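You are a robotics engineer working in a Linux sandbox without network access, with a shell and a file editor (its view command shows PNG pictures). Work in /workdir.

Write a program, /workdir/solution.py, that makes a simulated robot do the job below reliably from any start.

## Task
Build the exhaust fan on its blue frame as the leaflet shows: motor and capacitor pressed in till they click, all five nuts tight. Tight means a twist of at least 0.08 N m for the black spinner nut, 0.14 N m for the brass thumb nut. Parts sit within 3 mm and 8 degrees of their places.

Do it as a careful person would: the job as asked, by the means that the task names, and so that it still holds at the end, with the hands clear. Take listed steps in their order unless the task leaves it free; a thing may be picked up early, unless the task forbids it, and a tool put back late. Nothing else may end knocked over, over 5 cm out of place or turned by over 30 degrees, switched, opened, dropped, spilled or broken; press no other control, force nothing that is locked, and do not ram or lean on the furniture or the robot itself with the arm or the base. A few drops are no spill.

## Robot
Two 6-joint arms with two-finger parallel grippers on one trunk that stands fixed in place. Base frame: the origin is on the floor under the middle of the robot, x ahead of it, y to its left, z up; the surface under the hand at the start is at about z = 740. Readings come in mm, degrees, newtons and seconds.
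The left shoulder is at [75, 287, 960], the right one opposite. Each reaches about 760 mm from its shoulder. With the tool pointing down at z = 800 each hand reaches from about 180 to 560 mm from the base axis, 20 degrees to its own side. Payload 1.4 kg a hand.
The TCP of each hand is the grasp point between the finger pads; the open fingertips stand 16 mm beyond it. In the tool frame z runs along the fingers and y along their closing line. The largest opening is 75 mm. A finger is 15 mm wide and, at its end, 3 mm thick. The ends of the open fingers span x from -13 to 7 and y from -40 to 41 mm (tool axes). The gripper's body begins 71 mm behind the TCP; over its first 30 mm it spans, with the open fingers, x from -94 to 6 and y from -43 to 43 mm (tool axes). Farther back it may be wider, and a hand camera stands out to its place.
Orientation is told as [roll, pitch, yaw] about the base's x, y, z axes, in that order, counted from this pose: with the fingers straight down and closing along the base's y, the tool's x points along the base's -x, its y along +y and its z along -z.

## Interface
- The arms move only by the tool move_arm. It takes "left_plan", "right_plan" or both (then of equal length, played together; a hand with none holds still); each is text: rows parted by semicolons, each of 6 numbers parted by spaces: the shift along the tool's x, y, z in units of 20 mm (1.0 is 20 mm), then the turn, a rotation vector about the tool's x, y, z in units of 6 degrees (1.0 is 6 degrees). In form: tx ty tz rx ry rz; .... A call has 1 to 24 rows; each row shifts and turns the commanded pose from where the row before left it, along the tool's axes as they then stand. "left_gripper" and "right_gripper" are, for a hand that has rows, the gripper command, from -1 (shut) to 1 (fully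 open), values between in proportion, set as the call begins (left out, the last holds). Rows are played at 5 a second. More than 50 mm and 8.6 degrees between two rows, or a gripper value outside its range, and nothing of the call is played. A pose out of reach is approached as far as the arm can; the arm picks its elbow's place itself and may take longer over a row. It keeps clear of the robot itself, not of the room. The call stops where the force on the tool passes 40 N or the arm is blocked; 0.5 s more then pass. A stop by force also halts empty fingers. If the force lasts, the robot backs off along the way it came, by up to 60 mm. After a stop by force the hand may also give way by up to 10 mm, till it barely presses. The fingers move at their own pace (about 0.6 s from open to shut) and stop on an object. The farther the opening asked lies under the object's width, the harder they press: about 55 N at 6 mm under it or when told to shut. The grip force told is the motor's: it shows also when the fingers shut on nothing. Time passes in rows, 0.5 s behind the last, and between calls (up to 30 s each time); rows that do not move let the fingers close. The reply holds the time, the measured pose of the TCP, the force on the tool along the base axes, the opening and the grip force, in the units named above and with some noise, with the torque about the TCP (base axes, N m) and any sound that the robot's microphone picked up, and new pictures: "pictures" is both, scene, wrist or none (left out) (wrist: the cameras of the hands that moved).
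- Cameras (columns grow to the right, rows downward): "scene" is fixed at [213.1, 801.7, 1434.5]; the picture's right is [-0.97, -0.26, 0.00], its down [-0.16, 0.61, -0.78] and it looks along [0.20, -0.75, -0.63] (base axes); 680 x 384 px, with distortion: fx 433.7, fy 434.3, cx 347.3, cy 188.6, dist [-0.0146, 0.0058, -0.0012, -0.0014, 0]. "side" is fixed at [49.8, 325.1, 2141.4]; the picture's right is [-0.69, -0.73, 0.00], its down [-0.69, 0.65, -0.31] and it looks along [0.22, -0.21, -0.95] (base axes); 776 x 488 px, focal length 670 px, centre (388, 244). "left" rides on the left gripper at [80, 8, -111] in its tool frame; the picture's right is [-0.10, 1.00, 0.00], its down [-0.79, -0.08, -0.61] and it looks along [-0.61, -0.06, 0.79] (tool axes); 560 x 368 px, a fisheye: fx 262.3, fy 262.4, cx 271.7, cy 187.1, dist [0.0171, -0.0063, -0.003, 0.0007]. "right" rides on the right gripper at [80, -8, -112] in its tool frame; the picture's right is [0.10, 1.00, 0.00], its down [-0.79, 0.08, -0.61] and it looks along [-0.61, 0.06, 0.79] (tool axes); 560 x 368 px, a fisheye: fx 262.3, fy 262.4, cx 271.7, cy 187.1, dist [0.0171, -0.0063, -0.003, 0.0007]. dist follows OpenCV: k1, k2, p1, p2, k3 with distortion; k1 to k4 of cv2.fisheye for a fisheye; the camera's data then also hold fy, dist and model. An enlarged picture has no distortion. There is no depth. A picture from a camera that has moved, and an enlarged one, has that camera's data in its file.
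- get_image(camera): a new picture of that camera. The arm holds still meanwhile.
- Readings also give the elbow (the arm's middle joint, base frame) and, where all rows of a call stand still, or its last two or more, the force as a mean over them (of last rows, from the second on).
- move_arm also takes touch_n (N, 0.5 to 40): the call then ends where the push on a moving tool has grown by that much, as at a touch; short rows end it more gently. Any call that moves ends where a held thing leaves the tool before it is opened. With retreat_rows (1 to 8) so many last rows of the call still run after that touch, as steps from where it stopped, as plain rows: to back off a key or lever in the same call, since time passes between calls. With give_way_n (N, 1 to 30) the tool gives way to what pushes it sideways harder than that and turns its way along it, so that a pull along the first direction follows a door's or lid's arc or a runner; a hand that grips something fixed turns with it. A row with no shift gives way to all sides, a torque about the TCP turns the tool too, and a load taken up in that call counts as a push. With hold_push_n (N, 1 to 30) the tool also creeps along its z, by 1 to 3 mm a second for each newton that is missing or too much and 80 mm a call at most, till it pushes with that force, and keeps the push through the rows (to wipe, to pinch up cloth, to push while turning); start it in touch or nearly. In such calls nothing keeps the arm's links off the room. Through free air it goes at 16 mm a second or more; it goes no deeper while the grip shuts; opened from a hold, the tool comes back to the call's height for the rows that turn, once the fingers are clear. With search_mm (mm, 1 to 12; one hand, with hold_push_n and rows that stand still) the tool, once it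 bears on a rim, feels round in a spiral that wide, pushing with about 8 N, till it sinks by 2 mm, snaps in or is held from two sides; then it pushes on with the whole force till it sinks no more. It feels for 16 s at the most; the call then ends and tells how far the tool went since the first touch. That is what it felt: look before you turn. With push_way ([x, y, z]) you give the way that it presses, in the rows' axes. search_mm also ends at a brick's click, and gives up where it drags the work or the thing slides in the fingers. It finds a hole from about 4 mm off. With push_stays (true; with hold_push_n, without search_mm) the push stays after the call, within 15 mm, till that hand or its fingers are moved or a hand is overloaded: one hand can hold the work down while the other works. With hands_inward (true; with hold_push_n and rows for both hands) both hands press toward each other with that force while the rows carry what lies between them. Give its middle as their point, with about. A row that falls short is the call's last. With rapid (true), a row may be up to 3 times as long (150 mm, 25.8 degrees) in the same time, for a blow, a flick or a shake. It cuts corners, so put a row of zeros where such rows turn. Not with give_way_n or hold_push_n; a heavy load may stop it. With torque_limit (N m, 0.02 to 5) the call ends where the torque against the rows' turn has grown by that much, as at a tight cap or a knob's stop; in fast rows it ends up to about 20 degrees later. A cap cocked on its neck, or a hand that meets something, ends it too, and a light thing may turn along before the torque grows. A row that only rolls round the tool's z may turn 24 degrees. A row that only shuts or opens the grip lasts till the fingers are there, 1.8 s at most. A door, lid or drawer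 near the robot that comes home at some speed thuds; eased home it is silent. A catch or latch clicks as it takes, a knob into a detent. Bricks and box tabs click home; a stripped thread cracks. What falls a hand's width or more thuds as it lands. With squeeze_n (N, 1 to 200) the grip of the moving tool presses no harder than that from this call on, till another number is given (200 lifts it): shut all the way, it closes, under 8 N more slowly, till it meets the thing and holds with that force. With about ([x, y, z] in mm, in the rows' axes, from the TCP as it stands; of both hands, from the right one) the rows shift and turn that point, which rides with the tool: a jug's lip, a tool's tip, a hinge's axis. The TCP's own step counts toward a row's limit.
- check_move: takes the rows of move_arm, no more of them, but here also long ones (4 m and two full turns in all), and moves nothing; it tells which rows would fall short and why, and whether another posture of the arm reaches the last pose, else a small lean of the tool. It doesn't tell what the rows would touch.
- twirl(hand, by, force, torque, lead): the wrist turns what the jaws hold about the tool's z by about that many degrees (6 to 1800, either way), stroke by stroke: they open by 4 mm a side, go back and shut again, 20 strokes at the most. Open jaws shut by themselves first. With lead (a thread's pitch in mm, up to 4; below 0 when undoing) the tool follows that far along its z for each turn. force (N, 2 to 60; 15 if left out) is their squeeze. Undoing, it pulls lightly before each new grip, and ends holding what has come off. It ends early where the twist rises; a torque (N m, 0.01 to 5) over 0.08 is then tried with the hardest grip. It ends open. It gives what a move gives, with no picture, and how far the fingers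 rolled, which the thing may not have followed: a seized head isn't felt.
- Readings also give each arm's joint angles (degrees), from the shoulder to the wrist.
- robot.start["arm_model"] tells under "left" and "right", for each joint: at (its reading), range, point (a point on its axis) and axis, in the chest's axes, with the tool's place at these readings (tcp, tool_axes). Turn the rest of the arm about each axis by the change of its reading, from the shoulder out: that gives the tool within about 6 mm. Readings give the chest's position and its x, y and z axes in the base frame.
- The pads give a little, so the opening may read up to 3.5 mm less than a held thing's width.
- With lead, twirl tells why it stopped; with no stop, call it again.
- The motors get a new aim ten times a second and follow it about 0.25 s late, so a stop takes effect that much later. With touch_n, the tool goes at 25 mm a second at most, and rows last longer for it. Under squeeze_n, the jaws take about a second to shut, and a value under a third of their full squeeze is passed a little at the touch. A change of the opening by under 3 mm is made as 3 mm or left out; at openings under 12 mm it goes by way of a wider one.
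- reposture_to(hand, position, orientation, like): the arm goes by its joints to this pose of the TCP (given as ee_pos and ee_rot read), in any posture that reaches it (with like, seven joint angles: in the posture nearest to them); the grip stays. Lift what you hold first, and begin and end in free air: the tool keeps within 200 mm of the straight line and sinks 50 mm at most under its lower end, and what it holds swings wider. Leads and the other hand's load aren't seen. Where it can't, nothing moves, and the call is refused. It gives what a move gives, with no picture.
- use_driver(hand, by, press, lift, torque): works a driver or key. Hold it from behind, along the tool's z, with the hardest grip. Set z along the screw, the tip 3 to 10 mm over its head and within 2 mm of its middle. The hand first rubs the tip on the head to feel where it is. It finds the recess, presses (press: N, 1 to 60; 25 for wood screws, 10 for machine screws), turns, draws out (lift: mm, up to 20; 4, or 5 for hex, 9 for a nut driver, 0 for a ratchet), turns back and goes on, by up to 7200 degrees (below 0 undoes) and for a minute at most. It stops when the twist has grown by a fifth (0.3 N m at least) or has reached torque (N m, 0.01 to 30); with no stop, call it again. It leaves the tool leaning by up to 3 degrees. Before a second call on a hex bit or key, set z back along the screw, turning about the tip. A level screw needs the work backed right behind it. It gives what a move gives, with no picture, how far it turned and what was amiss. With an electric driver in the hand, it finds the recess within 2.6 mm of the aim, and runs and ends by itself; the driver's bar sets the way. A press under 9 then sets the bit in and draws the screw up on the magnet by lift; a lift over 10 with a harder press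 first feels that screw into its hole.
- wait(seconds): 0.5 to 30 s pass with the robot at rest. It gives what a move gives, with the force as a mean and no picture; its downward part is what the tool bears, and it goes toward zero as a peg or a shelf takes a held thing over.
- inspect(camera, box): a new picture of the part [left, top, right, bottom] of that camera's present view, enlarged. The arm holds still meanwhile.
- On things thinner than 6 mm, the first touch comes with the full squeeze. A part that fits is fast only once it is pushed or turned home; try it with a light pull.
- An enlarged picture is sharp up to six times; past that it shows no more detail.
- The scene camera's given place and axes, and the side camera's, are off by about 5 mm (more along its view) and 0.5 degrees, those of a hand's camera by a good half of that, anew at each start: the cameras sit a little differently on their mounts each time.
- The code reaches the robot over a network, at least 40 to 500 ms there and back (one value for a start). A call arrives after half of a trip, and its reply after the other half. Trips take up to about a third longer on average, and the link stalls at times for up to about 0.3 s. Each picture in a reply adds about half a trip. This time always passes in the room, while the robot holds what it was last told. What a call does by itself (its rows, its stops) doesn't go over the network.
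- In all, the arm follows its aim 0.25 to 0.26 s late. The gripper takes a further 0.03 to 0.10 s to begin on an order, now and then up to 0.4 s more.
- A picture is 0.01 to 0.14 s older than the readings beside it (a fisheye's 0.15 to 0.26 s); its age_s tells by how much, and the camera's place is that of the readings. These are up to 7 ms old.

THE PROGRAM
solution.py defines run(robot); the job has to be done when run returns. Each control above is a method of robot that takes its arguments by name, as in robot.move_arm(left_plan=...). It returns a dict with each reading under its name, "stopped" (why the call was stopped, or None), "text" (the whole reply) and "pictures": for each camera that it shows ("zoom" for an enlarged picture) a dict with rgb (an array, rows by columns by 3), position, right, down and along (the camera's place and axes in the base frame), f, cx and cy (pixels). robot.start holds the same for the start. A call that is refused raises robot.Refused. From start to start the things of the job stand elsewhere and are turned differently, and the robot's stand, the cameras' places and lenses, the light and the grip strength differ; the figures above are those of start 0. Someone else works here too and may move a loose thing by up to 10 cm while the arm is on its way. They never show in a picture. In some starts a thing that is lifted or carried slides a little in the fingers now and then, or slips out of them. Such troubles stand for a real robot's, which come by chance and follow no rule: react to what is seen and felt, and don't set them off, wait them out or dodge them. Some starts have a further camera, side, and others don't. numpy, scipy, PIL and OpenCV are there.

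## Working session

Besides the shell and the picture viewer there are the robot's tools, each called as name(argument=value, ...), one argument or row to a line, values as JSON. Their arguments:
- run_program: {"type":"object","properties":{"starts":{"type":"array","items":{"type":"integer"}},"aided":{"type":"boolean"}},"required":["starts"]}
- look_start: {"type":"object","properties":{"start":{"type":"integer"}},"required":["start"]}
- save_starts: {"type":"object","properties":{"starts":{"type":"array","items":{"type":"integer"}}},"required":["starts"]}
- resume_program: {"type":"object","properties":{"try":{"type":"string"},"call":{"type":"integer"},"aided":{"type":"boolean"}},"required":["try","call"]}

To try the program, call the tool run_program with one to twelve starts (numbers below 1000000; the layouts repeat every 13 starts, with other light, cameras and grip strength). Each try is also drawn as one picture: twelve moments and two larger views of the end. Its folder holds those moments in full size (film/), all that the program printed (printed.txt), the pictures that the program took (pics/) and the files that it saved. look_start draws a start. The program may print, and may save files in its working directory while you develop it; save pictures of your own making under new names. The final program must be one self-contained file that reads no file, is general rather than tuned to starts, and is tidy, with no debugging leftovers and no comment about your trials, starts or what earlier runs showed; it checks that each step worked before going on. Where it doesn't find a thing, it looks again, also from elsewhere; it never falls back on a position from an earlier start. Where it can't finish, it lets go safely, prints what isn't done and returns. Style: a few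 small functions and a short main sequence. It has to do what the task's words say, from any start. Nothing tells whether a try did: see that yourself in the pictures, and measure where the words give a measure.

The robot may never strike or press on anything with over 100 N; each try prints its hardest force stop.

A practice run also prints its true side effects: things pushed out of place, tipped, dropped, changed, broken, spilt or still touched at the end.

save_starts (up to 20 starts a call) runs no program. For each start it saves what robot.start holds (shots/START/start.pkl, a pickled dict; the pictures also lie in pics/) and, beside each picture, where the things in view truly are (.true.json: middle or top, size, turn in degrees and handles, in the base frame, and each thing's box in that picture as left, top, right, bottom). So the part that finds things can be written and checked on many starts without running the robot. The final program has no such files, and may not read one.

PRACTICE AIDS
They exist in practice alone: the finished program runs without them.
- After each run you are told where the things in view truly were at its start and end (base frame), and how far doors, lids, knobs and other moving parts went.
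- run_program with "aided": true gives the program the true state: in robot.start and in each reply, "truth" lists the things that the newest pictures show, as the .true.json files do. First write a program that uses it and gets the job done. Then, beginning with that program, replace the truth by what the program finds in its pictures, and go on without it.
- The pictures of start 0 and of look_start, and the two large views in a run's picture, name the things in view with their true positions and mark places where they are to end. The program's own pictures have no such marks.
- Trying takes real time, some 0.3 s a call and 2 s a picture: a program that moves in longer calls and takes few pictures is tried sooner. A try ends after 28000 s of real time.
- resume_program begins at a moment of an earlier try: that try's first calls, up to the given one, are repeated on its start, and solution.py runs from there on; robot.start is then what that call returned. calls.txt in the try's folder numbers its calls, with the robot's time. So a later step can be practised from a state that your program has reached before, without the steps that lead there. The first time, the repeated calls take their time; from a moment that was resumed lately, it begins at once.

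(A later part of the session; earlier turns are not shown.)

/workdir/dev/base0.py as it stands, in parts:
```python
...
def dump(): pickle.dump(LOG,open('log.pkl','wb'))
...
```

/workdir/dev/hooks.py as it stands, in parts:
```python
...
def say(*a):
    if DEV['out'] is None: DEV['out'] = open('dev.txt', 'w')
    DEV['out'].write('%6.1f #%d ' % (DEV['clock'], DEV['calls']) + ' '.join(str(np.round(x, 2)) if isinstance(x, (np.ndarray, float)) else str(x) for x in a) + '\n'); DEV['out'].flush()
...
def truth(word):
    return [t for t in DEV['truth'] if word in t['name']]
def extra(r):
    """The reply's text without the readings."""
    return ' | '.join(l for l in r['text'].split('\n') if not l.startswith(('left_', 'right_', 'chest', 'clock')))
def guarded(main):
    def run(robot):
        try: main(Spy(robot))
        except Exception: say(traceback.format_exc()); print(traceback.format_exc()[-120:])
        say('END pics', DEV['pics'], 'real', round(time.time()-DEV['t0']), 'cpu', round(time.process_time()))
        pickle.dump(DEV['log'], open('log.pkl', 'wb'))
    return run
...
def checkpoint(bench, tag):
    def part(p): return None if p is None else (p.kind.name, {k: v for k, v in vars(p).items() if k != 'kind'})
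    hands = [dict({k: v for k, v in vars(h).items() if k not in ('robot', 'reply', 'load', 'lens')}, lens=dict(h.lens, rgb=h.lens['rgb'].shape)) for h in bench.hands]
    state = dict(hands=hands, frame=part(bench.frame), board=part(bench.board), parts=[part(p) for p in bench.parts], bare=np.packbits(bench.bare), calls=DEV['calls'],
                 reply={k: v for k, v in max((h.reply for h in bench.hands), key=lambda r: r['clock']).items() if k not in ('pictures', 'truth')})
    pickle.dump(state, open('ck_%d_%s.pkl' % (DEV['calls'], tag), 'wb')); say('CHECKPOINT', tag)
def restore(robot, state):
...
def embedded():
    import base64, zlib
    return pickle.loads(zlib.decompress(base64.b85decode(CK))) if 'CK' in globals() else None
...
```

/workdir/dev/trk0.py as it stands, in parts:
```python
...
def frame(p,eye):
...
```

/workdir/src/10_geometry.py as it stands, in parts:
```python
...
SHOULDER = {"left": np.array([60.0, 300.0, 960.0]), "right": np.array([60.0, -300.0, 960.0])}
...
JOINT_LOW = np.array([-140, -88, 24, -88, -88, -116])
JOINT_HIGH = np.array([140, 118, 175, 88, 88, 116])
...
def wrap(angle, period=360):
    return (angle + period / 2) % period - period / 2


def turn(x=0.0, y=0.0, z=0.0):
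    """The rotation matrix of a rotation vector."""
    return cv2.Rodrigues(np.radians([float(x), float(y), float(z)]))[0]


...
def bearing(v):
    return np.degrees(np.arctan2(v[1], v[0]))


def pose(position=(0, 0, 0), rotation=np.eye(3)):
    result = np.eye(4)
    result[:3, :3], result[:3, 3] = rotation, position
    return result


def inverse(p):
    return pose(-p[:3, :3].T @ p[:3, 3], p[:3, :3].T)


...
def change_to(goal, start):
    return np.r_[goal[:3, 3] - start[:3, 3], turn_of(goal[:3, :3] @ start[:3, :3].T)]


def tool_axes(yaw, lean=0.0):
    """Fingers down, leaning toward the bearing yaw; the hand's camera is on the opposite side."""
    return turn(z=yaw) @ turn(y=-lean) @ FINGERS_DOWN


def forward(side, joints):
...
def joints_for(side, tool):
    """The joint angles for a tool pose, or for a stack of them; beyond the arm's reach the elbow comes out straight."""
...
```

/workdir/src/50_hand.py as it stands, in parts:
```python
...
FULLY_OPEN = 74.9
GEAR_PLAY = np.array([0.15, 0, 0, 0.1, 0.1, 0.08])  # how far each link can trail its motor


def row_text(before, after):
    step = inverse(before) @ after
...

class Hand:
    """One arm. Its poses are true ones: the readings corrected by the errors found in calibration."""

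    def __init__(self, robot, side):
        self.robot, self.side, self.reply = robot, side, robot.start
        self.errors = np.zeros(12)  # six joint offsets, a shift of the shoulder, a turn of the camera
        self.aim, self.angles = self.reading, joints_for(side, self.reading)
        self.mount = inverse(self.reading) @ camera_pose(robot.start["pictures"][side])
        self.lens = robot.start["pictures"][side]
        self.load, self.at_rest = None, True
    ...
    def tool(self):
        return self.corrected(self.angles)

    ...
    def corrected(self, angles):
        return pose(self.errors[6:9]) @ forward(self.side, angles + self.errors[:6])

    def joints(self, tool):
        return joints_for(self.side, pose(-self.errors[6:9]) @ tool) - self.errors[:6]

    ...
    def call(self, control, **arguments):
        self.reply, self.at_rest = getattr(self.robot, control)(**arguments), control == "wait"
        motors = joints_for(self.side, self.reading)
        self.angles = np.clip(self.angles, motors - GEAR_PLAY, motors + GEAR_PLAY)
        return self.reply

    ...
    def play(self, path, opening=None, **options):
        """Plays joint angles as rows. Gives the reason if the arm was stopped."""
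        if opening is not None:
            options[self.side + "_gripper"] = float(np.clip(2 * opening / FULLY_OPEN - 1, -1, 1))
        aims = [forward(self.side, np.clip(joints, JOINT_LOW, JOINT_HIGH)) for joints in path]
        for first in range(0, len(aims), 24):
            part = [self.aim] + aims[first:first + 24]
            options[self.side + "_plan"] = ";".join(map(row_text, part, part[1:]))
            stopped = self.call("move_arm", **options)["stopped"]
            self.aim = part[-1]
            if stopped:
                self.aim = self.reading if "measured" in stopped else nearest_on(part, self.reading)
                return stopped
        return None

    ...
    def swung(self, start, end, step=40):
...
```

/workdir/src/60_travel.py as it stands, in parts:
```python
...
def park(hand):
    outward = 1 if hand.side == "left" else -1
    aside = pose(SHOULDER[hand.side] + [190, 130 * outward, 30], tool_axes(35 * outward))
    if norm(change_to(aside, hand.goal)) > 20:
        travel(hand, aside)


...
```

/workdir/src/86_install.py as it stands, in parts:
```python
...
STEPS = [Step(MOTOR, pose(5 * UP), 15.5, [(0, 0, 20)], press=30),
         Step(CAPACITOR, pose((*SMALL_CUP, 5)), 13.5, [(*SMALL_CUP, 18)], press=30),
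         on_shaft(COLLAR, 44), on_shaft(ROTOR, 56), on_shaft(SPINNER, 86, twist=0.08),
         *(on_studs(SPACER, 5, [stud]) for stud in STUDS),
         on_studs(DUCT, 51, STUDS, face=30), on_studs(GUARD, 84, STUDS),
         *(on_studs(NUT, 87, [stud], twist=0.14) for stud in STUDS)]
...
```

```bash
cd /workdir && cat dev/hooks.py exp/e4.py; echo ------; sed -n 39,100p exp/e6.py; cat dev/build.sh dev/lib.py
```

```text
# ================================================================ DEV HOOKS (not in the final file)
import pickle, time, traceback, os
np.set_printoptions(precision=2, suppress=True, linewidth=220)
DEV = dict(log=[], n=0, out=None, clock=0, truth=None, t0=time.time(), pics=0, calls=0)
def say(*a):
    if DEV['out'] is None: DEV['out'] = open('dev.txt', 'w')
    DEV['out'].write('%6.1f #%d ' % (DEV['clock'], DEV['calls']) + ' '.join(str(np.round(x, 2)) if isinstance(x, (np.ndarray, float)) else str(x) for x in a) + '\n'); DEV['out'].flush()
def overlay(view, items, gamma=0.7):
    im = (255*(view.rgb[..., ::-1]/255.)**gamma).astype(np.uint8).copy()
    for k, (shape, place) in enumerate(items):
        e = view.edges_of(shape, place)
        if len(e):
            for u in view.pixels(carry(place, e[:, :3])):
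                cv2.circle(im, tuple((u*16).astype(int)), 12, [(0,255,0),(255,0,255),(0,255,255),(255,255,0)][k%4], -1, cv2.LINE_AA, 4)
    return im
def snap(view, items=(), tag=''):
    cv2.imwrite('o%04d_%s.jpg' % (DEV['calls'], tag), overlay(view, items), [1, 88])
class Spy:
    def __init__(self, robot): self._r = robot; self.start = robot.start; self.Refused = robot.Refused; DEV['truth'] = robot.start.get('truth')
    def __getattr__(self, name):
        def f(**k):
            r = getattr(self._r, name)(**k); DEV['calls'] += 1
            DEV['clock'] = r.get('clock', DEV['clock']); DEV['pics'] += len(r.get('pictures') or {})
            if r.get('truth'): DEV['truth'] = r['truth']
            DEV['log'].append((name, k, {a: b for a, b in r.items() if a != 'pictures'}, {a: {x: y for x, y in b.items() if x != 'rgb'} for a, b in (r.get('pictures') or {}).items()}))
            if r.get('stopped'): say('STOPPED', name, r['stopped'])
            return r
        return f
def truth(word):
    return [t for t in DEV['truth'] if word in t['name']]
def extra(r):
    """The reply's text without the readings."""
    return ' | '.join(l for l in r['text'].split('\n') if not l.startswith(('left_', 'right_', 'chest', 'clock')))
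def guarded(main):
    def run(robot):
        try: main(Spy(robot))
        except Exception: say(traceback.format_exc()); print(traceback.format_exc()[-120:])
        say('END pics', DEV['pics'], 'real', round(time.time()-DEV['t0']), 'cpu', round(time.process_time()))
        pickle.dump(DEV['log'], open('log.pkl', 'wb'))
    return run
KIND_WORDS = {'rotor': ROTOR, 'guard': GUARD, 'duct': DUCT, 'motor': MOTOR, 'spacer': SPACER, 'capacitor': CAPACITOR, 'spinner': SPINNER, 'thumb': NUT, 'collar': COLLAR}
ALL_KINDS = {k.name: k for k in LOOSE_KINDS + [FRAME, BOARD]}
def pp(p):
    return '[%.1f %.1f %.1f|t%.1f b%.0f y%.1f]' % (*p[:3, 3], angle_between(p[:3, 2], UP), bearing(p[:3, 2]), bearing(p[:3, 0]))
def checkpoint(bench, tag):
    def part(p): return None if p is None else (p.kind.name, {k: v for k, v in vars(p).items() if k != 'kind'})
    hands = [dict({k: v for k, v in vars(h).items() if k not in ('robot', 'reply', 'load', 'lens')}, lens=dict(h.lens, rgb=h.lens['rgb'].shape)) for h in bench.hands]
    state = dict(hands=hands, frame=part(bench.frame), board=part(bench.board), parts=[part(p) for p in bench.parts], bare=np.packbits(bench.bare), calls=DEV['calls'],
                 reply={k: v for k, v in max((h.reply for h in bench.hands), key=lambda r: r['clock']).items() if k not in ('pictures', 'truth')})
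    pickle.dump(state, open('ck_%d_%s.pkl' % (DEV['calls'], tag), 'wb')); say('CHECKPOINT', tag)
def restore(robot, state):
    def part(p): return None if p is None else Part(ALL_KINDS[p[0]], **p[1])
    hands = []
    for d in state['hands']:
        h = Hand.__new__(Hand); vars(h).update(d); h.robot = robot; h.reply = state['reply']; h.load = None; h.at_rest = False; h.lens = dict(h.lens, rgb=np.zeros(h.lens['rgb'], np.uint8)); hands.append(h); h.angles = d.get('angles', joints_for(h.side, h.reading))
    bench = Bench(hands, None); bench.frame = part(state['frame']); bench.board = part(state['board']); bench.parts = [part(p) for p in state['parts']]
    for p in bench.parts:
        if p.held is not None: min(hands, key=lambda h: abs(h.opening - p.kind.width) + norm(h.tool[:3, 3] - bench.frame.middle) / 20).load = p
    bench.bare = np.unpackbits(state['bare'])[:CELLS[0]*CELLS[1]].reshape(CELLS) > 0; DEV['calls'] = state['calls']
    return bench
def embedded():
    import base64, zlib
    return pickle.loads(zlib.decompress(base64.b85decode(CK))) if 'CK' in globals() else None
def traced(name, show):
    inner = globals()[name]
    def f(*a, **k):
        r = inner(*a, **k); show(r, *a, **k); return r
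    globals()[name] = f
def show_plan(p, *a, **k):
    t = p.part.place @ p.grip; u = p.goal @ p.grip
    say('PLAN', p.part.kind.name, p.hand.side, 'final' if p.final else 'via', pp(p.part.place), '->', pp(p.goal), 'w', p.width, 'lean %.0f -> %.0f' % (angle_between(t[:3, 2], -UP), angle_between(u[:3, 2], -UP)), 'j', p.hand.joints(t).round(), p.hand.joints(u).round())
traced('plan_move', show_plan)
def keep_view(view, tag, **more):
    names = {id(k.shape): n for n, k in ALL_KINDS.items()}; names.update({id(PALM): 'palm', id(FINGERS[1]): 'f1', id(FINGERS[-1]): 'f-1'})
    pickle.dump(dict(png=cv2.imencode('.png', view.rgb)[1], f=view.focal, c=view.centre, fisheye=view.fisheye, camera=view.camera, blockers=[(names.get(id(s)), p) for s, p in view.blockers], **more), open('v%04d_%s.pkl' % (DEV['calls'], tag), 'wb'))
def show_examine(r, kind, view, guesses, *a):
    say('  examine', kind.name, 'mark %.2f' % r[1], None if r[0] is None else pp(r[0]), '' if r[0] is None or len(guesses) > 1 else 'moved %s' % change_to(r[0], guesses[0]).round(1))
    if r[1] < DEV.get('keep', 0.62): keep_view(view, 'ex', kind=kind.name, guesses=guesses, args=a, result=r)
    if DEV.get('snaps', 1): snap(view, [(kind.shape, guesses[0] if r[0] is None else r[0])], kind.name.split()[0])
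traced('examine', show_examine)
def show_load(r, hand, view):
    if r < DEV.get('keep', 0.62): keep_view(view, 'load', kind=hand.load.kind.name, tool=hand.tool, held=hand.load.held, opening=hand.opening, mount=hand.mount)
    if DEV.get('snaps', 1): v = copy(view); v.blockers = hand_shapes(hand.tool, hand.opening); snap(v, [(hand.load.shape, hand.tool @ hand.load.held)], 'load')
traced('sight_load', show_load)
traced('sight_load', lambda r, hand, view: say('  load share %.2f' % r, 'held', hand.load.held[:3, 3], turn_of(hand.load.held @ np.diag([-1, 1, -1, 1])), 'width', hand.opening))
traced('pick', lambda r, bench, plan: r and say('  picked', plan.part.kind.name, 'width', plan.hand.opening, 'force', plan.hand.force, 'held', plan.part.held[:3, 3], 'nominal', inverse(plan.grip)[:3, 3]))
def truth_bench(robot, hands, F):
    """A bench from the true state, with lying parts looked at."""
    bench = Bench(hands, F); T = []
    for h in hands: park(h)
    robot.get_image(camera='scene'); lists = [robot.start['truth'], DEV['truth']]
    for h in hands:
        look(h, (380, 200 if h.side == 'left' else -200, TABLE), 380); h.wide_view(); lists.append(DEV['truth']); park(h)
    for t in sum(map(list, lists), []):
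        if not any(t['name'] == u['name'] and norm(np.subtract(t['centre'], u['centre'])) < 8 for u in T): T.append(t)
    shift = (F[:3, 3] - [t for t in T if 'frame' in t['name']][0]['centre']) * [1, 1, 0]
    for t in T:
        k = [KIND_WORDS[w] for w in KIND_WORDS if w in t['name']]
        if not k: continue
        k = k[0]; c = np.array(t['centre']) + shift
        place = pose((*c[:2], t['foot_top_z'][0]), turn(z=t['yaw']))
        if t['tilt'] > 20:
            h = hands[int(c[1] < 0)]; look(h, c, 230); v = h.zoom(around(c[None], k.shape.reach + 20))
            place, _ = examine(k, v, list(resting_poses(k, v, min((b.mean(0) for b in blobs(v.colours[k.colour])[:3]), key=lambda m: norm(m - v.pixels(c)[0])), TABLE)), 20 if k is MOTOR else 14); park(h)
        bench.parts.append(Part(k, place))
    row = np.array([p.place[:3, 3] for p in bench.loose(SPACER)])
    bench.board = Part(BOARD, pose((row[:, 0].mean() - 45, row[:, 1].mean(), TABLE)))
    bench.bare = (GROUND[..., 0] > row[:, 0].mean() - 165) & (GROUND[..., 0] < 620) & (abs(GROUND[..., 1]) < 350)
    return bench

_sink = Hand.sink_to
def sink_traced(self, tool, *a, **k):
    n = DEV['calls']; _sink(self, tool, *a, **k); say('  sink', DEV['calls'] - n, 'left', change_to(tool, self.tool))
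Hand.sink_to = sink_traced
def state(hand,bench,seat,tag=''):
    p=inverse(bench.frame.place@seat)@hand.tool@hand.load.held
    say(tag,'rel',p[:3,3],turn_of(p),'F',hand.force,'aim-read',change_to(hand.aim,hand.reading)[:3],'w',hand.opening,[l for l in hand.reply['text'].split('\n') if 'heard' in l])
def approach(bench,step):
    part=min(bench.loose(step.kind),key=lambda p:norm(p.middle-bench.frame.middle))
    plan=fetch(bench,part,[bench.frame.place@step.seat],step.kind.symmetry,rise=step.entry+20,straight=step.twist>0)
    hand=plan.hand; seat=step.seat@inverse(bench.frame.place@step.seat)@plan.goal
    at=lambda h: over_seat(bench,hand,seat,h)
    if step.twist: seat=seat@spun(hand.joints(at(step.entry))[5]+100)
    travel(hand,at(step.entry+30))
    for gap,within in((26,4),(13,1.5)):
        hand.settle(at(step.entry+gap),within); old=bench.frame.place
        a,b,whole,close=sight_work(bench,hand,step); say('  shares',a,b,'frame moved',change_to(bench.frame.place,old))
        snap(close,[(FRAME.shape,bench.frame.place)],'close')
    n=DEV['calls']; hand.sink_to(at(step.entry+2),.7); state(hand,bench,seat,'ready after %d'%(DEV['calls']-n))
    return plan,seat
def lower(bench,step,plan,seat):
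    hand=plan.hand
    r=hand.shift([0,0,-10,0,0,0],3,touch_n=8); state(hand,bench,seat,'entered %s'%bool(r))
    if not r: r=hand.shift([0,0,-height_over(bench,hand,seat)-3,0,0,0],5,touch_n=8); state(hand,bench,seat,'lowered %s'%bool(r))
def finish(bench,plan,seat):
    hand=plan.hand; part=plan.part
    let_go(bench,hand,plan.opening); part.seat=seat; hand.shift([0,0,35,0,0,0],10)
    v=picture_of(bench,hand,around(carry(bench.frame.place@seat,part.shape.points[::5]),25),part,bench.frame); P,q=fit(part.shape,bench.frame.place@seat,[v],[3,3,4,2,2,5],12)
    snap(v,[(part.shape,P)],'seat')
    v.blockers=hand.view_blockers()+[(part.shape,P)]+bench.blockers(part,bench.frame); F,q2=fit(FRAME.shape,bench.frame.place,[v],[3,3,2,.5,.5,2],12); bench.put(bench.frame,F)
    say('AFTER',part.kind.name,q,q2,change_to(P,F@seat),[(t['centre'],t['tilt'],t['foot_top_z']) for w in(part.kind.name.split()[0],'frame') for t in truth(w)])
def do(bench,step):
    plan,seat=approach(bench,step); hand=plan.hand; lower(bench,step,plan,seat)
    if step.press:
        for k in range(7):
            r=hand.shift([0,0,-3,0,0,0],3); state(hand,bench,seat,'push %s'%r)
            if 'heard' in hand.reply['text'] or r: break
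        hand.shift([0,0,3*k+2,0,0,0],6); state(hand,bench,seat,'eased')
    finish(bench,plan,seat); checkpoint(bench,step.kind.name.split()[0])
def roll(hand,axis,by,step,sink=0,**o):
    g=hand.goal; n=int(abs(by)/step)+1
    return hand.play([hand.joints(raised(axis@spun(-by*(k+1)/n)@inverse(axis)@g,-sink*(k+1)/n)) for k in range(n)],**o)
------
def main(robot):
    bench=restore(robot,embedded()); step=STEPS[4]; hand=bench.hands[1]; part=hand.load
    def st(tag): 
        p=inverse(axis)@hand.tool@part.held
        say(tag,p[:3,3].round(1),'j6 %.0f'%hand.angles[5],'F',hand.force,'Tz',hand.reply['right_wrist_torque'][2],'a-r',change_to(hand.aim,hand.reading).round(1)[[0,1,2,5]],'w',hand.opening,[l[:60] for l in extra(hand.reply).split(' | ') if 'joints allow' not in l and 'truth' not in l[:6]])
    def tr():
        robot.get_image(camera='right'); say('      truth',[(t['centre'],t['yaw']) for w in('spinner','frame') for t in truth(w)])
    axis=bench.frame.place@step.seat; nut=hand.tool@part.held; z0=(inverse(axis)@nut)[2,3]+1.5; axis[:2,3]=nut[:2,3]; spin=bearing((inverse(axis)@nut)[:,0])
    at=lambda turned,z: hand.joints(axis@pose((0,0,z),turn(z=spin-turned))@inverse(part.held))
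    z=z0; short=0; total=0; hand.play([at(0,z)]*2)
    for k in range(20):
        r=hand.play([at(0,z)]*2+[at(a,z-a/360) for a in np.linspace(0,208,14)[1:]],opening=0,rapid=True,torque_limit=.25)
        done=wrap(spin-bearing((inverse(axis)@hand.tool@part.held)[:,0])-100)+100; z=max(0,z-done/360); total+=done; st('turned %d %.0f'%(done,total))
        if k%3==0 or r: tr()
        short=short+1 if r and done<50 else 0
        if short==2: break
        hand.play([at(done,z),at(done,z+4)]+[at(a,z+6) for a in np.linspace(done,0,10)[1:]]+[at(0,z+3),at(0,z)],opening=44,rapid=True)
    checkpoint(bench,'tight')
    for lim in (.25,.5):
        hand.play([at(done,z),at(done,z+4)]+[at(a,z+6) for a in np.linspace(done,0,4)[1:]]+[at(0,z+3),at(0,z)],opening=44,rapid=True); st('back')
        r=hand.play([at(0,z)]*2+[at(a,z) for a in np.linspace(0,24,13)[1:]],opening=0,torque_limit=lim); st('again'); tr(); done=15
run=guarded(main)
#!/bin/bash
# usage: dev/build.sh [experiment.py [checkpoint.pkl]]   (no argument: the plain final file)
cd /workdir
if [ -z "$1" ]; then cat src/*.py > solution.py; else cat src/*.py dev/hooks.py "$1" > solution.py; fi
if [ -n "$2" ]; then python3 -c "
import base64,zlib,sys
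print('CK=%r'%base64.b85encode(zlib.compress(open(sys.argv[1],'rb').read())))" "$2" >> solution.py; fi
python3 -m py_compile solution.py && wc -l solution.py
"""Loads src/*.py into this namespace (dev only) and adds drawing helpers."""
import glob as _g, pickle, os, sys, time
for _f in sorted(_g.glob('/workdir/src/*.py')): exec(compile(open(_f).read(), _f, 'exec'))
np.set_printoptions(precision=2, suppress=True, linewidth=200)
def overlay(view, items, sc=1, gamma=0.7):
    im = (255*(view.rgb[..., ::-1]/255.)**gamma).astype(np.uint8)
    im = cv2.resize(im, None, fx=sc, fy=sc, interpolation=cv2.INTER_CUBIC)
    for k, (shape, place) in enumerate(items):
        e = view.edges_of(shape, place)
        if len(e):
            for u in view.pixels(carry(place, e[:, :3])):
                cv2.circle(im, tuple((((u+.5)*sc-.5)*16).astype(int)), 12, [(0,255,0),(255,0,255),(0,255,255),(255,255,0)][k%4], -1, cv2.LINE_AA, 4)
    return im
def sheet(ims, cols=3, out='/workdir/v/m.png', size=None):
    if size: ims = [cv2.resize(i, None, fx=size/max(i.shape[:2]), fy=size/max(i.shape[:2]), interpolation=cv2.INTER_AREA) for i in ims]
    H = max(i.shape[0] for i in ims); W = max(i.shape[1] for i in ims)
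    ims = [cv2.copyMakeBorder(i, 0, H-i.shape[0], 0, W-i.shape[1], 0) for i in ims]
    ims += [ims[0]*0]*(-len(ims) % cols)
    cv2.imwrite(out, np.vstack([np.hstack(ims[i:i+cols]) for i in range(0, len(ims), cols)]))
def label(im, s, y=14):
    cv2.putText(im, str(s), (3, y), 0, .5, (0, 0, 0), 3); cv2.putText(im, str(s), (3, y), 0, .5, (0, 255, 255), 1); return im
def load_ck(path):
    src=open('/workdir/dev/hooks.py').read(); g=globals()
    a=src.index('def restore'); b=src.index('def embedded')
    g['ALL_KINDS']={k.name:k for k in LOOSE_KINDS+[FRAME,BOARD]}; g['DEV']={}
    exec(src[a:b],g); a=src.index('def pp'); exec(src[a:src.index('def checkpoint')],g)
    return g['restore'](None,pickle.load(open(path,'rb')))
def load_view(path):
    d=pickle.load(open(path,'rb')); S={k.name:k.shape for k in LOOSE_KINDS+[FRAME,BOARD]}; S.update({'palm':PALM,'f1':FINGERS[1],'f-1':FINGERS[-1]})
    pic=dict(rgb=cv2.imdecode(d['png'],1),f=d['f'][0],fy=d['f'][1],cx=d['c'][0],cy=d['c'][1])
    if d['fisheye'] is not None: pic.update(model='fisheye',dist=d['fisheye'])
    if 'kind' in d: d['kind']={k.name:k for k in LOOSE_KINDS+[FRAME,BOARD]}[d['kind']]
    return View(pic,d['camera'],[(S[n],p) for n,p in d['blockers'] if n]),d
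```

View /workdir/start0/pics/000_scene.png

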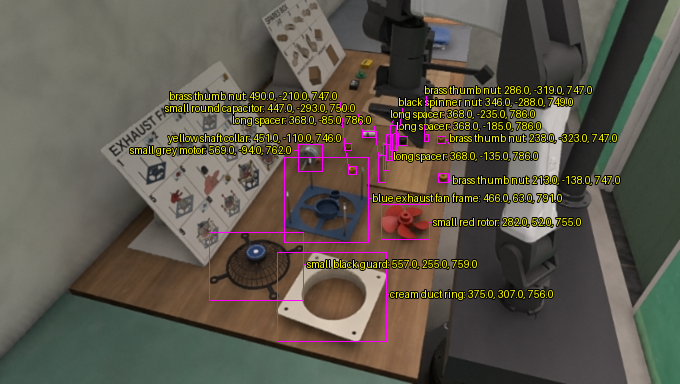

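```bash
cd /workdir && cut -c1-210 runs/025_start0/dev.txt | head -70; ls runs/025_start0 runs | head -60; cat dev/log.py
```

```text
 591.1 #416 turned 205 205 [ 4.  -6.6  3.2] j6 107 F [5.8 5.5 2.9] Tz 0.08 a-r [-5.   6.5  1.  -2.3] w 24.6 []
 591.1 #417       truth [([310.0, 44.0, 842.0], 22.0), ([310.0, 44.0, 791.0], -4.0)]
 599.1 #419 turned 204 410 [  0.6 -10.8   0.3] j6 106 F [ 5.   4.1 -0.2] Tz 0.06 a-r [-1.3 10.   3.3 -2.8] w 24.6 []
 606.1 #421 turned 204 615 [-1.  -8.8 -0.7] j6 106 F [3.8 2.4 0. ] Tz 0.05 a-r [ 0.1  8.1  3.7 -3.3] w 24.6 []
 613.1 #423 turned 204 820 [ 3.1 -7.9 -1.5] j6 106 F [6.2 6.2 1.4] Tz 0.05 a-r [-3.7  7.2  3.8 -2.9] w 24.6 []
 613.1 #424       truth [([310.0, 41.0, 841.0], -92.0), ([310.0, 41.0, 791.0], -20.0)]
 620.2 #426 turned 204 1024 [  0.2 -12.7  -0.7] j6 106 F [4.6 3.2 1.2] Tz 0.06 a-r [-1.  11.7  2.6 -3.3] w 24.6 []
 627.2 #428 turned 205 1229 [ 5.8 -6.2 -2.9] j6 106 F [ 6.3  6.6 -0.2] Tz 0.03 a-r [-6.2  5.6  4.1 -2.7] w 24.6 []
 635.0 #430 turned 205 1434 [ 7.9 -9.8 -0.3] j6 106 F [6.2 1.9 2. ] Tz 0.07 a-r [-8.6  9.4  1.  -2.4] w 25.0 []
 635.0 #431       truth [([312.0, 44.0, 842.0], -152.0), ([314.0, 43.0, 793.0], -37.0)]
 643.0 #433 turned 204 1639 [  5.2 -10.1  -2.3] j6 106 F [5.1 4.3 0.8] Tz 0.1 a-r [-5.7  9.2  2.5 -2.7] w 25.0 []
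 650.5 #435 turned 206 1846 [  6.  -10.4  -1.2] j6 108 F [ 3.2  1.3 -0.7] Tz 0.08 a-r [-6.9  9.9  0.9 -1.1] w 25.0 []
 657.5 #437 turned 205 2051 [ 6.4 -9.4 -2.5] j6 106 F [7.9 5.3 1.4] Tz 0.07 a-r [-7.1  8.7  2.1 -2.5] w 24.6 []
 657.5 #438       truth [([312.0, 43.0, 839.0], 113.0), ([312.0, 43.0, 791.0], -35.0)]
 665.4 #440 turned 205 2256 [ 6.3 -9.4 -3.2] j6 106 F [6.6 6.1 0.1] Tz 0.08 a-r [-7.2  8.7  2.9 -2.5] w 24.6 []
 672.9 #442 turned 206 2463 [ 6.7 -8.3 -1.7] j6 108 F [7.8 4.4 3.1] Tz 0.07 a-r [-7.2  7.5  1.2 -0.8] w 24.6 []
 680.9 #444 turned 205 2669 [ 5.3 -9.5 -3. ] j6 107 F [ 6.6  5.4 -1.8] Tz 0.07 a-r [-6.2  9.   2.7 -2.3] w 25.0 []
 680.9 #445       truth [([311.0, 42.0, 838.0], -2.0), ([312.0, 41.0, 792.0], -42.0)]
 688.9 #447 turned 205 2874 [  6.9 -10.   -2.3] j6 107 F [8.2 5.5 0.8] Tz 0.09 a-r [-7.7  9.3  2.  -2.3] w 24.6 []
 695.9 #449 STOPPED move_arm stopped in row 9 (right hand): the torque grew by the amount asked; the commanded pose is now the measured one
 695.9 #449 turned 87 2961 [  1.1 -14.8  -1.1] j6 -6 F [ 0.6 -0.8  1. ] Tz -0.06 a-r [0. 0. 0. 0.] w 25.0 ['stopped in row 9 (right hand): the torque grew by the amount']
 695.9 #450       truth [([307.0, 40.0, 837.0], 167.0), ([307.0, 40.0, 792.0], -62.0)]
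 701.6 #452 STOPPED move_arm stopped in row 6 (right hand): the torque grew by the amount asked; the commanded pose is now the measured one
 701.6 #452 turned 42 3004 [-2.3 -4.3  0.6] j6 -46 F [3.7 7.7 3.9] Tz -0.23 a-r [0. 0. 0. 0.] w 25.0 ['stopped in row 6 (right hand): the torque grew by the amount']
 701.6 #453       truth [([302.0, 42.0, 836.0], 125.0), ([302.0, 42.0, 791.0], -108.0)]
 706.7 #455 STOPPED move_arm stopped in row 5 (right hand): the torque grew by the amount asked; the commanded pose is now the measured one
 706.7 #455 turned 13 3018 [-1.  -1.1  0.7] j6 -74 F [3.  6.2 2.9] Tz -0.19 a-r [0. 0. 0. 0.] w 25.3 ['stopped in row 5 (right hand): the torque grew by the amount']
 706.7 #456       truth [([304.0, 48.0, 836.0], 111.0), ([304.0, 48.0, 791.0], -128.0)]
 706.7 #456 CHECKPOINT tight
 708.9 #457 back [-0.3 -1.6  0.2] j6 -90 F [1.4 2.5 0.5] Tz -0.06 a-r [ 0.7  0.4 -0.2 -3.3] w 44.2 []
 713.3 #458 STOPPED move_arm stopped in row 13 (right hand): the torque grew by the amount asked; the commanded pose is now the measured one
 713.3 #458 again [-0.7 -0.  -0.3] j6 -74 F [3.8 8.1 2. ] Tz -0.08 a-r [0. 0. 0. 0.] w 25.0 ['stopped in row 13 (right hand): the torque grew by the amoun']
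 713.3 #459       truth [([304.0, 50.0, 836.0], 95.0), ([304.0, 50.0, 791.0], -134.0)]
 716.4 #460 back [-1.1 -2.  -0.8] j6 -87 F [-2.4 -4.9 -0.5] Tz -0.07 a-r [1.4 1.  0.7 0.2] w 43.8 []
 721.5 #461 again [-0.1  1.9  0.2] j6 -68 F [-3.5 -9.1  0.2] Tz 0.41 a-r [-0.4 -1.  -0.2 -3.6] w 25.0 []
 721.5 #462       truth [([303.0, 52.0, 836.0], 76.0), ([303.0, 52.0, 791.0], -153.0)]
 721.5 #462 END pics 10 real 236 cpu 1
runs:
002_start0
003_start0
004_start0
005_start0
006_start0
006_start1
006_start10
007_start0
008_start0
009_start0
010_start4
010_start5
011_start0
012_start0
013_start0
014_start0
015_start0
016_start0
017_start0
018_start0
019_start0
020_start0
021_start0
022_start0
023_start0
024_start0
025_start0

runs/025_start0:
calls.txt
ck_456_tight.pkl
dev.txt
film
film.png
log.pkl
pics
printed.txt
solution.py
import sys,pickle,numpy as np
np.set_printoptions(precision=1,suppress=True,linewidth=200)
run,a,b=sys.argv[1],int(sys.argv[2]),int(sys.argv[3]); off=int(sys.argv[4]) if len(sys.argv)>4 else 0
L=pickle.load(open(f'runs/{run}/log.pkl','rb'))
for i,(n,k,r,p) in enumerate(L,1+off):
    if a<=i<=b:
        s='left' if 'left_plan' in k or k.get('camera')=='left' or k.get('hand')=='left' else 'right'
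        o={x:y for x,y in k.items() if not x.endswith('plan')}
        if n=='move_arm':
            rows=np.array([[float(v) for v in q.split()] for q in k[s+'_plan'].split(';')]); o['n']=len(rows); o['sum']=(rows.sum(0)*[20,20,20,6,6,6]).round(1).tolist()
        if s+'_ee_pos' in r: print(i,r['clock'],n[:5],s[0],o,r[s+'_ee_pos'],r[s+'_ee_rot'],'F',r[s+'_ft_force'],'T',r[s+'_wrist_torque'],'w',r[s+'_width'],r['stopped'] or '')
        else: print(i,n,o,[(q['position'],q.get('age_s')) for q in p.values()])
        ex=[l for l in r['text'].split('\n') if l and not l.startswith(('left_','right_','chest','clock','truth')) and 'it has an f' not in l and 'joints allow' not in l]
        if ex: print('     ',' | '.join(ex)[:500])
```

```bash
cd /workdir && cat > exp/e7.py <<'EOF'
def main(robot):
    hand=Hand(robot,'right'); left=Hand(robot,'left'); park(left)
    out=[]
    for spot in ((302,53,850),(330,-120,850)):
        axis=pose(spot); toward=bearing(np.array(spot)-SHOULDER['right'])
        at=lambda a: hand.joints(pose(spot,tool_axes(toward+100-a)))
        hand.play(hand.swung(hand.goal,hand.corrected(at(0))),opening=25)
        def rec(tag):
            q=joints_for('right',hand.reading); c=joints_for('right',hand.aim); out.append((tag,c,q))
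            say(tag,'j6 %.0f'%c[5],'dq',c-q,'dx',change_to(hand.aim,hand.reading)[:3].round(1),'F',hand.force,'Tz',hand.reply['right_wrist_torque'][2])
        for speed in (8,16):
            for end in (50,100,150,200):
                n=int(np.ceil(end/speed))
                hand.play([at(a) for a in np.linspace(0,end,n+1)[1:]],rapid=speed>8); rec(('fwd',speed,end))
                hand.call('wait',seconds=.5); rec(('   w',speed,end))
                hand.play([at(a) for a in np.linspace(end,0,n+1)[1:]],rapid=speed>8); rec(('bck',speed,end))
    pickle.dump(out,open('out.pkl','wb'))
run=guarded(main)
EOF
dev/build.sh exp/e7.py
```

```text
1596 solution.py
```

run_program(
  starts=[0],
)

```text
start 0: the program ran to its end; ended at 128 s after 55 calls; force stops 0; side effects: none; picture: runs/026_start0/film.png
truly, at the start (base frame, mm): blue exhaust fan frame middle [466.0, 63.0, 791.0], turned -93.0 degrees; yellow shaft collar middle [451.0, -110.0, 746.0], turned -125.0 degrees; small red rotor middle [282.0, 52.0, 755.0], turned -121.0 degrees; cream duct ring middle [375.0, 307.0, 756.0], turned -96.0 degrees; small black guard middle [557.0, 255.0, 759.0], turned 178.0 degrees; long spacer middle [368.0, -85.0, 786.0], turned 90.0 degrees; long spacer middle [368.0, -135.0, 786.0], turned 90.0 degrees; long spacer middle [368.0, -185.0, 786.0], turned 90.0 degrees; long spacer middle [368.0, -235.0, 786.0], turned 90.0 degrees; small grey motor middle [569.0, -94.0, 762.0], turned -175.0 degrees; small round capacitor middle [447.0, -293.0, 750.0], turned -71.0 degrees; black spinner nut middle [346.0, -288.0, 749.0], turned -7.0 degrees; brass thumb nut middle [238.0, -323.0, 747.0], turned 77.0 degrees; brass thumb nut middle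 [490.0, -210.0, 747.0], turned 107.0 degrees; brass thumb nut middle [286.0, -319.0, 747.0], turned -39.0 degrees; brass thumb nut middle [213.0, -138.0, 747.0], turned -171.0 degrees
truly, at the end (base frame, mm): blue exhaust fan frame middle [466.0, 63.0, 791.0], turned -93.0 degrees; yellow shaft collar middle [451.0, -110.0, 746.0], turned -125.0 degrees; small red rotor middle [282.0, 52.0, 755.0], turned -121.0 degrees; cream duct ring middle [375.0, 307.0, 756.0], turned -96.0 degrees; small black guard middle [557.0, 255.0, 759.0], turned 178.0 degrees; long spacer middle [368.0, -85.0, 786.0], turned 90.0 degrees; long spacer middle [368.0, -135.0, 786.0], turned 90.0 degrees; long spacer middle [368.0, -185.0, 786.0], turned 90.0 degrees; long spacer middle [368.0, -235.0, 786.0], turned 90.0 degrees; small grey motor middle [569.0, -94.0, 762.0], turned -175.0 degrees; small round capacitor middle [447.0, -293.0, 750.0], turned -71.0 degrees; black spinner nut middle [346.0, -288.0, 749.0], turned -7.0 degrees; brass thumb nut middle [238.0, -323.0, 747.0], turned 77.0 degrees; brass thumb nut middle [490.0, -210.0, 747.0], turned 107.0 degrees; brass thumb nut middle [286.0, -319.0, 747.0], turned -39.0 degrees; brass thumb nut middle [213.0, -138.0, 747.0], turned -171.0 degrees
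```

```bash
cd /workdir && cut -c8-200 runs/026_start0/dev.txt
```

```text
#3 ('fwd', 8, 50) j6 -46 dq [-0.05  0.71 -0.92  0.89 -0.45  1.68] dx [-0.  -1.6 -0.9] F [-4.5 -7.5 -0.4] Tz 0.09
#4 ('   w', 8, 50) j6 -46 dq [-0.04  0.74 -0.97  0.92 -0.44  0.39] dx [ 0.9 -1.2 -0.9] F [-4.5 -6.4 -0.9] Tz 0.1
#5 ('bck', 8, 50) j6 -94 dq [ 0.02 -0.14 -0.29 -0.38 -0.27 -1.95] dx [2.9 4.1 2.4] F [ 3.3  7.  -0.8] Tz -0.08
#6 ('fwd', 8, 100) j6 0 dq [ 0.04  0.16 -0.09  0.42 -0.32  1.87] dx [-1.6 -0.9 -0.5] F [-5.9 -8.1 -1.1] Tz 0.05
#7 ('   w', 8, 100) j6 0 dq [-0.    0.06  0.18  0.17 -0.3   0.63] dx [-0.6 -1.6 -0.9] F [-6.  -7.3  0.1] Tz 0.05
#8 ('bck', 8, 100) j6 -94 dq [ 0.06 -0.68  0.6  -0.93 -0.26 -1.8 ] dx [1.8 2.8 2.5] F [ 4.3  7.1 -1. ] Tz -0.06
#9 ('fwd', 8, 150) j6 46 dq [-0.   -0.3   0.18 -0.58 -0.27  1.74] dx [1.8 2.5 1. ] F [6.1 7.5 0.8] Tz 0.03
#10 ('   w', 8, 150) j6 46 dq [-0.05 -0.27  0.28 -0.3  -0.28  0.49] dx [ 1.1 -0.1  0.5] F [-2.6 -1.9 -2.6] Tz 0.09
#11 ('bck', 8, 150) j6 -94 dq [ 0.07 -0.12 -0.22 -0.36 -0.17 -1.9 ] dx [2.1 4.  1.9] F [ 4.3  7.3 -0.1] Tz -0.03
#13 ('fwd', 8, 200) j6 94 dq [-0.01 -0.41  0.12 -0.6  -0.14  1.73] dx [3.  2.7 2.3] F [ 5.6  6.6 -0.7] Tz 0.04
#14 ('   w', 8, 200) j6 94 dq [-0.06 -0.32 -0.02 -0.36 -0.14  0.58] dx [2.4 1.5 2.2] F [ 5.1  4.8 -1. ] Tz 0.07
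#16 ('bck', 8, 200) j6 -94 dq [-0.04 -0.45  0.26 -0.72 -0.16 -1.8 ] dx [2.4 3.  2.2] F [ 3.5  7.4 -1.2] Tz -0.05
#17 ('fwd', 16, 50) j6 -46 dq [-0.1   0.    0.3   0.12 -0.15  1.04] dx [-0.8 -2.6 -1. ] F [-0.1 -2.5  1.4] Tz 0.07
#18 ('   w', 16, 50) j6 -46 dq [-0.07  0.06  0.02  0.2  -0.15  0.47] dx [-0.1 -1.5 -0.3] F [1.7 3.  1.4] Tz 0.06
#19 ('bck', 16, 50) j6 -94 dq [ 0.03 -0.24  0.06 -0.82 -0.08 -2.84] dx [2.7 5.1 1.5] F [ 3.9  6.5 -1. ] Tz -0.05
#20 ('fwd', 16, 100) j6 0 dq [ 0.02  0.09  0.1   0.3  -0.21  1.05] dx [-1.4 -1.4 -0.8] F [-6.  -9.3 -0.1] Tz 0.06
#21 ('   w', 16, 100) j6 0 dq [ 0.    0.03  0.26  0.21 -0.2   0.53] dx [-1.1 -1.9 -1. ] F [-0.5 -1.3  0.2] Tz 0.06
#22 ('bck', 16, 100) j6 -94 dq [-0.01 -0.28 -0.19 -0.43 -0.09 -3.27] dx [3.  5.1 2.8] F [3.3 6.6 0.2] Tz -0.04
#23 ('fwd', 16, 150) j6 46 dq [ 0.08 -0.24 -0.1  -0.45 -0.18  3.12] dx [1.4 4.6 1.7] F [ 6.3  7.7 -0.6] Tz 0.04
#24 ('   w', 16, 150) j6 46 dq [ 0.13 -0.2  -0.15 -0.14 -0.21  0.87] dx [0.7 2.2 1.8] F [ 4.9  7.4 -1.1] Tz 0.06
#25 ('bck', 16, 150) j6 -94 dq [ 0.03 -0.35  0.1  -0.75 -0.08 -3.03] dx [2.6 5.  2.1] F [ 3.9  6.9 -0.6] Tz -0.05
#26 ('fwd', 16, 200) j6 94 dq [ 0.03 -0.27 -0.17 -0.36 -0.23  1.87] dx [3.2 3.  2.4] F [ 5.3  6.3 -0.1] Tz 0.06
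#27 ('   w', 16, 200) j6 94 dq [-0.02 -0.3  -0.12 -0.28 -0.14  0.42] dx [2.2 1.7 2.5] F [ 3.9  4.6 -1.5] Tz 0.07
#28 ('bck', 16, 200) j6 -94 dq [-0.05 -0.5   0.29 -0.9  -0.08 -3.31] dx [3.1 4.7 2.3] F [ 4.   8.1 -1.7] Tz -0.01
#30 ('fwd', 8, 50) j6 -45 dq [-0.06  0.44 -0.39  0.59  0.06  1.65] dx [-1.9 -0.6 -0.7] F [-4.6 -3.9  0.3] Tz 0.09
#31 ('   w', 8, 50) j6 -45 dq [ 0.01  0.37 -0.42  0.61  0.    0.41] dx [-0.9 -0.4 -0.2] F [-5.3 -3.  -0.1] Tz 0.03
#32 ('bck', 8, 50) j6 -92 dq [ 0.07 -0.3   0.23 -0.52  0.   -1.82] dx [1.8 2.2 0.7] F [ 5.1  2.8 -1.3] Tz -0.06
#33 ('fwd', 8, 100) j6 0 dq [-0.01  0.25 -0.24  0.49 -0.01  1.7 ] dx [-1.6  0.4 -0.2] F [-5.7 -2.7 -0.4] Tz 0.01
#34 ('   w', 8, 100) j6 0 dq [-0.01  0.28 -0.3   0.52 -0.    0.4 ] dx [-0.9 -0.3 -0.1] F [-4.9 -3.1  0.5] Tz 0.05
#35 ('bck', 8, 100) j6 -92 dq [ 0.03 -0.33  0.18 -0.55  0.   -1.86] dx [2.3 2.3 1. ] F [ 4.9  3.7 -1.4] Tz -0.04
#36 ('fwd', 8, 150) j6 45 dq [-0.18 -0.46  0.24 -0.42  0.09  1.73] dx [1.8 1.2 1.4] F [ 6.3  3.5 -0.8] Tz 0.02
#37 ('   w', 8, 150) j6 45 dq [-0.11 -0.44  0.17 -0.36  0.08  0.4 ] dx [1.5 0.6 1.6] F [ 5.1  3.1 -1.8] Tz 0.06
#38 ('bck', 8, 150) j6 -92 dq [ 0.07 -0.36  0.2  -0.54  0.   -1.83] dx [2.1 2.4 1.1] F [ 5.2  3.5 -1.1] Tz -0.03
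#40 ('fwd', 8, 200) j6 92 dq [-0.06 -0.44  0.25 -0.51  0.09  1.65] dx [2.5 1.1 1.4] F [ 2.8  2.3 -0.5] Tz 0.01
#41 ('   w', 8, 200) j6 92 dq [-0.08 -0.38  0.12 -0.34  0.08  0.52] dx [1.8 0.6 1.6] F [ 3.5  2.3 -1.1] Tz 0.06
#43 ('bck', 8, 200) j6 -92 dq [ 0.12 -0.19 -0.11 -0.2   0.   -1.67] dx [2.  2.7 1.4] F [ 5.5  3.5 -0.9] Tz -0.08
#44 ('fwd', 16, 50) j6 -45 dq [-0.01  0.29 -0.15  0.57 -0.03  2.5 ] dx [-3.4 -1.2 -0.7] F [-4.6 -3.3  0.8] Tz 0.0
#45 ('   w', 16, 50) j6 -45 dq [ 0.04  0.06  0.04  0.17 -0.    0.54] dx [-1.4 -0.5 -0.4] F [-5.5 -4.6  0.2] Tz 0.06
#46 ('bck', 16, 50) j6 -92 dq [ 0.02 -0.41  0.09 -0.48 -0.01 -2.77] dx [3.2 3.  1.8] F [ 5.4  2.6 -0.9] Tz -0.07
#47 ('fwd', 16, 100) j6 0 dq [ 0.02  0.29 -0.34  0.55 -0.02  2.73] dx [-1.9  1.3  0. ] F [-5.9 -3.4  0. ] Tz 0.07
#48 ('   w', 16, 100) j6 0 dq [ 0.05  0.28 -0.34  0.55 -0.    0.36] dx [-1.  0.  0.] F [-5.1 -3.4 -0.1] Tz 0.06
#49 ('bck', 16, 100) j6 -92 dq [-0.12 -0.24 -0.09 -0.37  0.09 -3.21] dx [4.  3.  1.5] F [ 4.   3.1 -1.5] Tz -0.05
#50 ('fwd', 16, 150) j6 45 dq [-0.06 -0.21 -0.15 -0.35  0.04  2.76] dx [3.1 3.2 1.4] F [ 5.4  4.1 -1.4] Tz 0.05
#51 ('   w', 16, 150) j6 45 dq [-0.04 -0.25 -0.1  -0.29  0.08  0.27] dx [2.1 1.3 1.5] F [ 2.5  1.6 -2.7] Tz 0.04
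#52 ('bck', 16, 150) j6 -92 dq [-0.03 -0.4   0.13 -0.62 -0.02 -3.22] dx [3.9 3.2 1.6] F [ 4.3  3.6 -1.5] Tz -0.01
#53 ('fwd', 16, 200) j6 92 dq [-0.11 -0.11 -0.   -0.58  0.01  3.1 ] dx [4.9 1.7 0.6] F [ 4.6  2.8 -0.6] Tz 0.02
#54 ('   w', 16, 200) j6 92 dq [-0.19 -0.1  -0.11 -0.2   0.09  0.42] dx [2.3 0.2 1. ] F [ 5.1  3.2 -1.1] Tz 0.04
#55 ('bck', 16, 200) j6 -92 dq [ 0.14 -0.45  0.37 -0.82 -0.02 -3.25] dx [2.9 3.6 0.9] F [ 4.5  4.2 -1.4] Tz -0.06
#55 END pics 0 real 80 cpu 1
```

```bash
cd /workdir
python3 - <<'EOF'
import re
p='/workdir/src/50_hand.py'; s=open(p).read()
s=s.replace('''GEAR_PLAY = np.array([0.15, 0, 0, 0.1, 0.1, 0.08])  # how far each link can trail its motor
''','''GEAR_PLAY = np.array([0.15, 0, 0, 0.1, 0.1, 0.08])  # how far each link can trail its motor
FRICTION_TRAIL = np.array([0.06, 0.3, 0.2, 0.35, 0, 0.4])  # how far each sliding motor trails its aim
EAGERNESS = np.array([0.5, 0.5, 0.5, 0, 0, 0])  # by how many rows each joint follows sooner than the wrist
''')
s=s.replace('''        aims = [forward(self.side, np.clip(joints, JOINT_LOW, JOINT_HIGH)) for joints in path]
        for first in range(0, len(aims), 24):
            part = [self.aim] + aims[first:first + 24]
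''','''        for first in range(0, len(path), 23):
            rows = in_step(joints_for(self.side, self.aim), np.clip(path[first:first + 23], JOINT_LOW, JOINT_HIGH))
            part = [self.aim] + [forward(self.side, joints) for joints in rows]
''')
s=s.replace('''class Hand:
''','''def in_step(start, path):
    """The path with the big joints held back, so that they keep time with the slower wrist."""
    if len(path) < 3:
        return path
    path = np.vstack([start, path, path[-1]])
    return path[1:] - EAGERNESS * np.diff(path, axis=0)


class Hand:
''')
open(p,'w').write(s)
EOF
head -38 exp/e6.py > /dev/null; cp exp/e4.py exp/e6.py; cat >> exp/e6.py <<'EOF'
def main(robot):
    bench=restore(robot,embedded()); step=STEPS[4]; hand=bench.hands[1]; part=hand.load
    def st(tag): 
        p=inverse(axis)@hand.tool@part.held
        say(tag,p[:3,3].round(1),'j6 %.0f'%hand.angles[5],'F',hand.force,'Tz',hand.reply['right_wrist_torque'][2],'w',hand.opening,[l[:60] for l in extra(hand.reply).split(' | ') if 'heard' in l])
    def tr():
        robot.get_image(camera='right'); say('      truth',[(t['centre'],t['yaw']) for w in('spinner','frame') for t in truth(w)])
    axis=bench.frame.place@step.seat; nut=hand.tool@part.held; z0=(inverse(axis)@nut)[2,3]+1.0; axis[:2,3]=nut[:2,3]; spin=bearing((inverse(axis)@nut)[:,0])
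    at=lambda turned,z: hand.joints(axis@pose((0,0,z),turn(z=spin-turned))@inverse(part.held))
    def sweep(a,b,z0,z1,speed,wait,**o):
        n=int(np.ceil(abs(b-a)/speed)); path=np.array([at(x,z) for x,z in zip(np.linspace(a,b,n+1),np.linspace(z0,z1,n+1))])
        path=path[1:]+FRICTION_TRAIL*np.tanh(np.diff(path,axis=0)/0.1)
        return hand.play([joints_for('right',hand.aim)]*wait+list(path),rapid=True,**o)
    z=z0; short=0; total=0; tr()
    for k in range(16):
        r=sweep(0,200,z,z-.55,16,2,opening=0,torque_limit=.15)
        done=wrap(spin-bearing((inverse(axis)@hand.tool@part.held)[:,0])-100)+100; z=max(0,z-done/360); total+=done; st('turned %d %.0f'%(done,total))
        if k%2==0 or r: tr()
        short=short+1 if r and done<50 else 0
        if short==2: break
        sweep(done,0,z,z,20,1,opening=44); st('   back')
    checkpoint(bench,'tight')
    for lim in (.25,.5):
        sweep(done,0,z,z,20,1,opening=44); st('back')
        r=sweep(0,10,z,z,2,2,opening=0,torque_limit=lim); st('again'); tr(); done=10
run=guarded(main)
EOF
dev/build.sh exp/e6.py runs/023_start0/ck_414_spinner_in.pkl
```

```text
1653 solution.py
```

resume_program(
  try="023_start0",
  call=414,
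  aided=true,
)

```text
start 0: the program ran to its end; ended at 699 s after 40 calls; force stops 0; side effects: xf spinner is still touched; picture: runs/027_start0/film.png
truly, at the start (base frame, mm): blue exhaust fan frame middle [466.0, 63.0, 791.0], turned -93.0 degrees; yellow shaft collar middle [451.0, -110.0, 746.0], turned -125.0 degrees; small red rotor middle [282.0, 52.0, 755.0], turned -121.0 degrees; cream duct ring middle [375.0, 307.0, 756.0], turned -96.0 degrees; small black guard middle [557.0, 255.0, 759.0], turned 178.0 degrees; long spacer middle [368.0, -85.0, 786.0], turned 90.0 degrees; long spacer middle [368.0, -135.0, 786.0], turned 90.0 degrees; long spacer middle [368.0, -185.0, 786.0], turned 90.0 degrees; long spacer middle [368.0, -235.0, 786.0], turned 90.0 degrees; small grey motor middle [569.0, -94.0, 762.0], turned -175.0 degrees; small round capacitor middle [447.0, -293.0, 750.0], turned -71.0 degrees; black spinner nut middle [346.0, -288.0, 749.0], turned -7.0 degrees; brass thumb nut middle [238.0, -323.0, 747.0], turned 77.0 degrees; brass thumb nut middle [490.0, -210.0, 747.0], turned 107.0 degrees; brass thumb nut middle [286.0, -319.0, 747.0], turned -39.0 degrees; brass thumb nut middle [213.0, -138.0, 747.0], turned -171.0 degrees
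truly, at the end (base frame, mm): blue exhaust fan frame middle [304.0, 48.0, 791.0], turned -54.0 degrees; small red rotor middle [306.0, 49.0, 812.0], turned -15.0 degrees; cream duct ring middle [375.0, 307.0, 756.0], turned -96.0 degrees; small black guard middle [557.0, 255.0, 759.0], turned 178.0 degrees; long spacer middle [366.0, -96.0, 786.0], turned 91.0 degrees; long spacer middle [366.0, -146.0, 786.0], turned 91.0 degrees; long spacer middle [367.0, -196.0, 786.0], turned 91.0 degrees; long spacer middle [368.0, -246.0, 786.0], turned 91.0 degrees; small grey motor middle [300.0, 45.0, 792.0], turned -54.0 degrees; small round capacitor middle [335.0, 5.0, 767.0], turned 168.0 degrees; black spinner nut middle [304.0, 48.0, 836.0], turned 175.0 degrees; brass thumb nut middle [490.0, -210.0, 747.0], turned 107.0 degrees; brass thumb nut middle [213.0, -138.0, 747.0], turned -171.0 degrees; peg board middle [322.0, -172.0, 752.0], turned -89.0 degrees; leaflet middle [751.0, 82.0, 873.0], turned -91.0 degrees
truly, parts that move: brown spares box lid flap turns from 90 (shut) to 0 (open) degrees: 0 at the start, 0 to 0 on the way, 0 at the end
```

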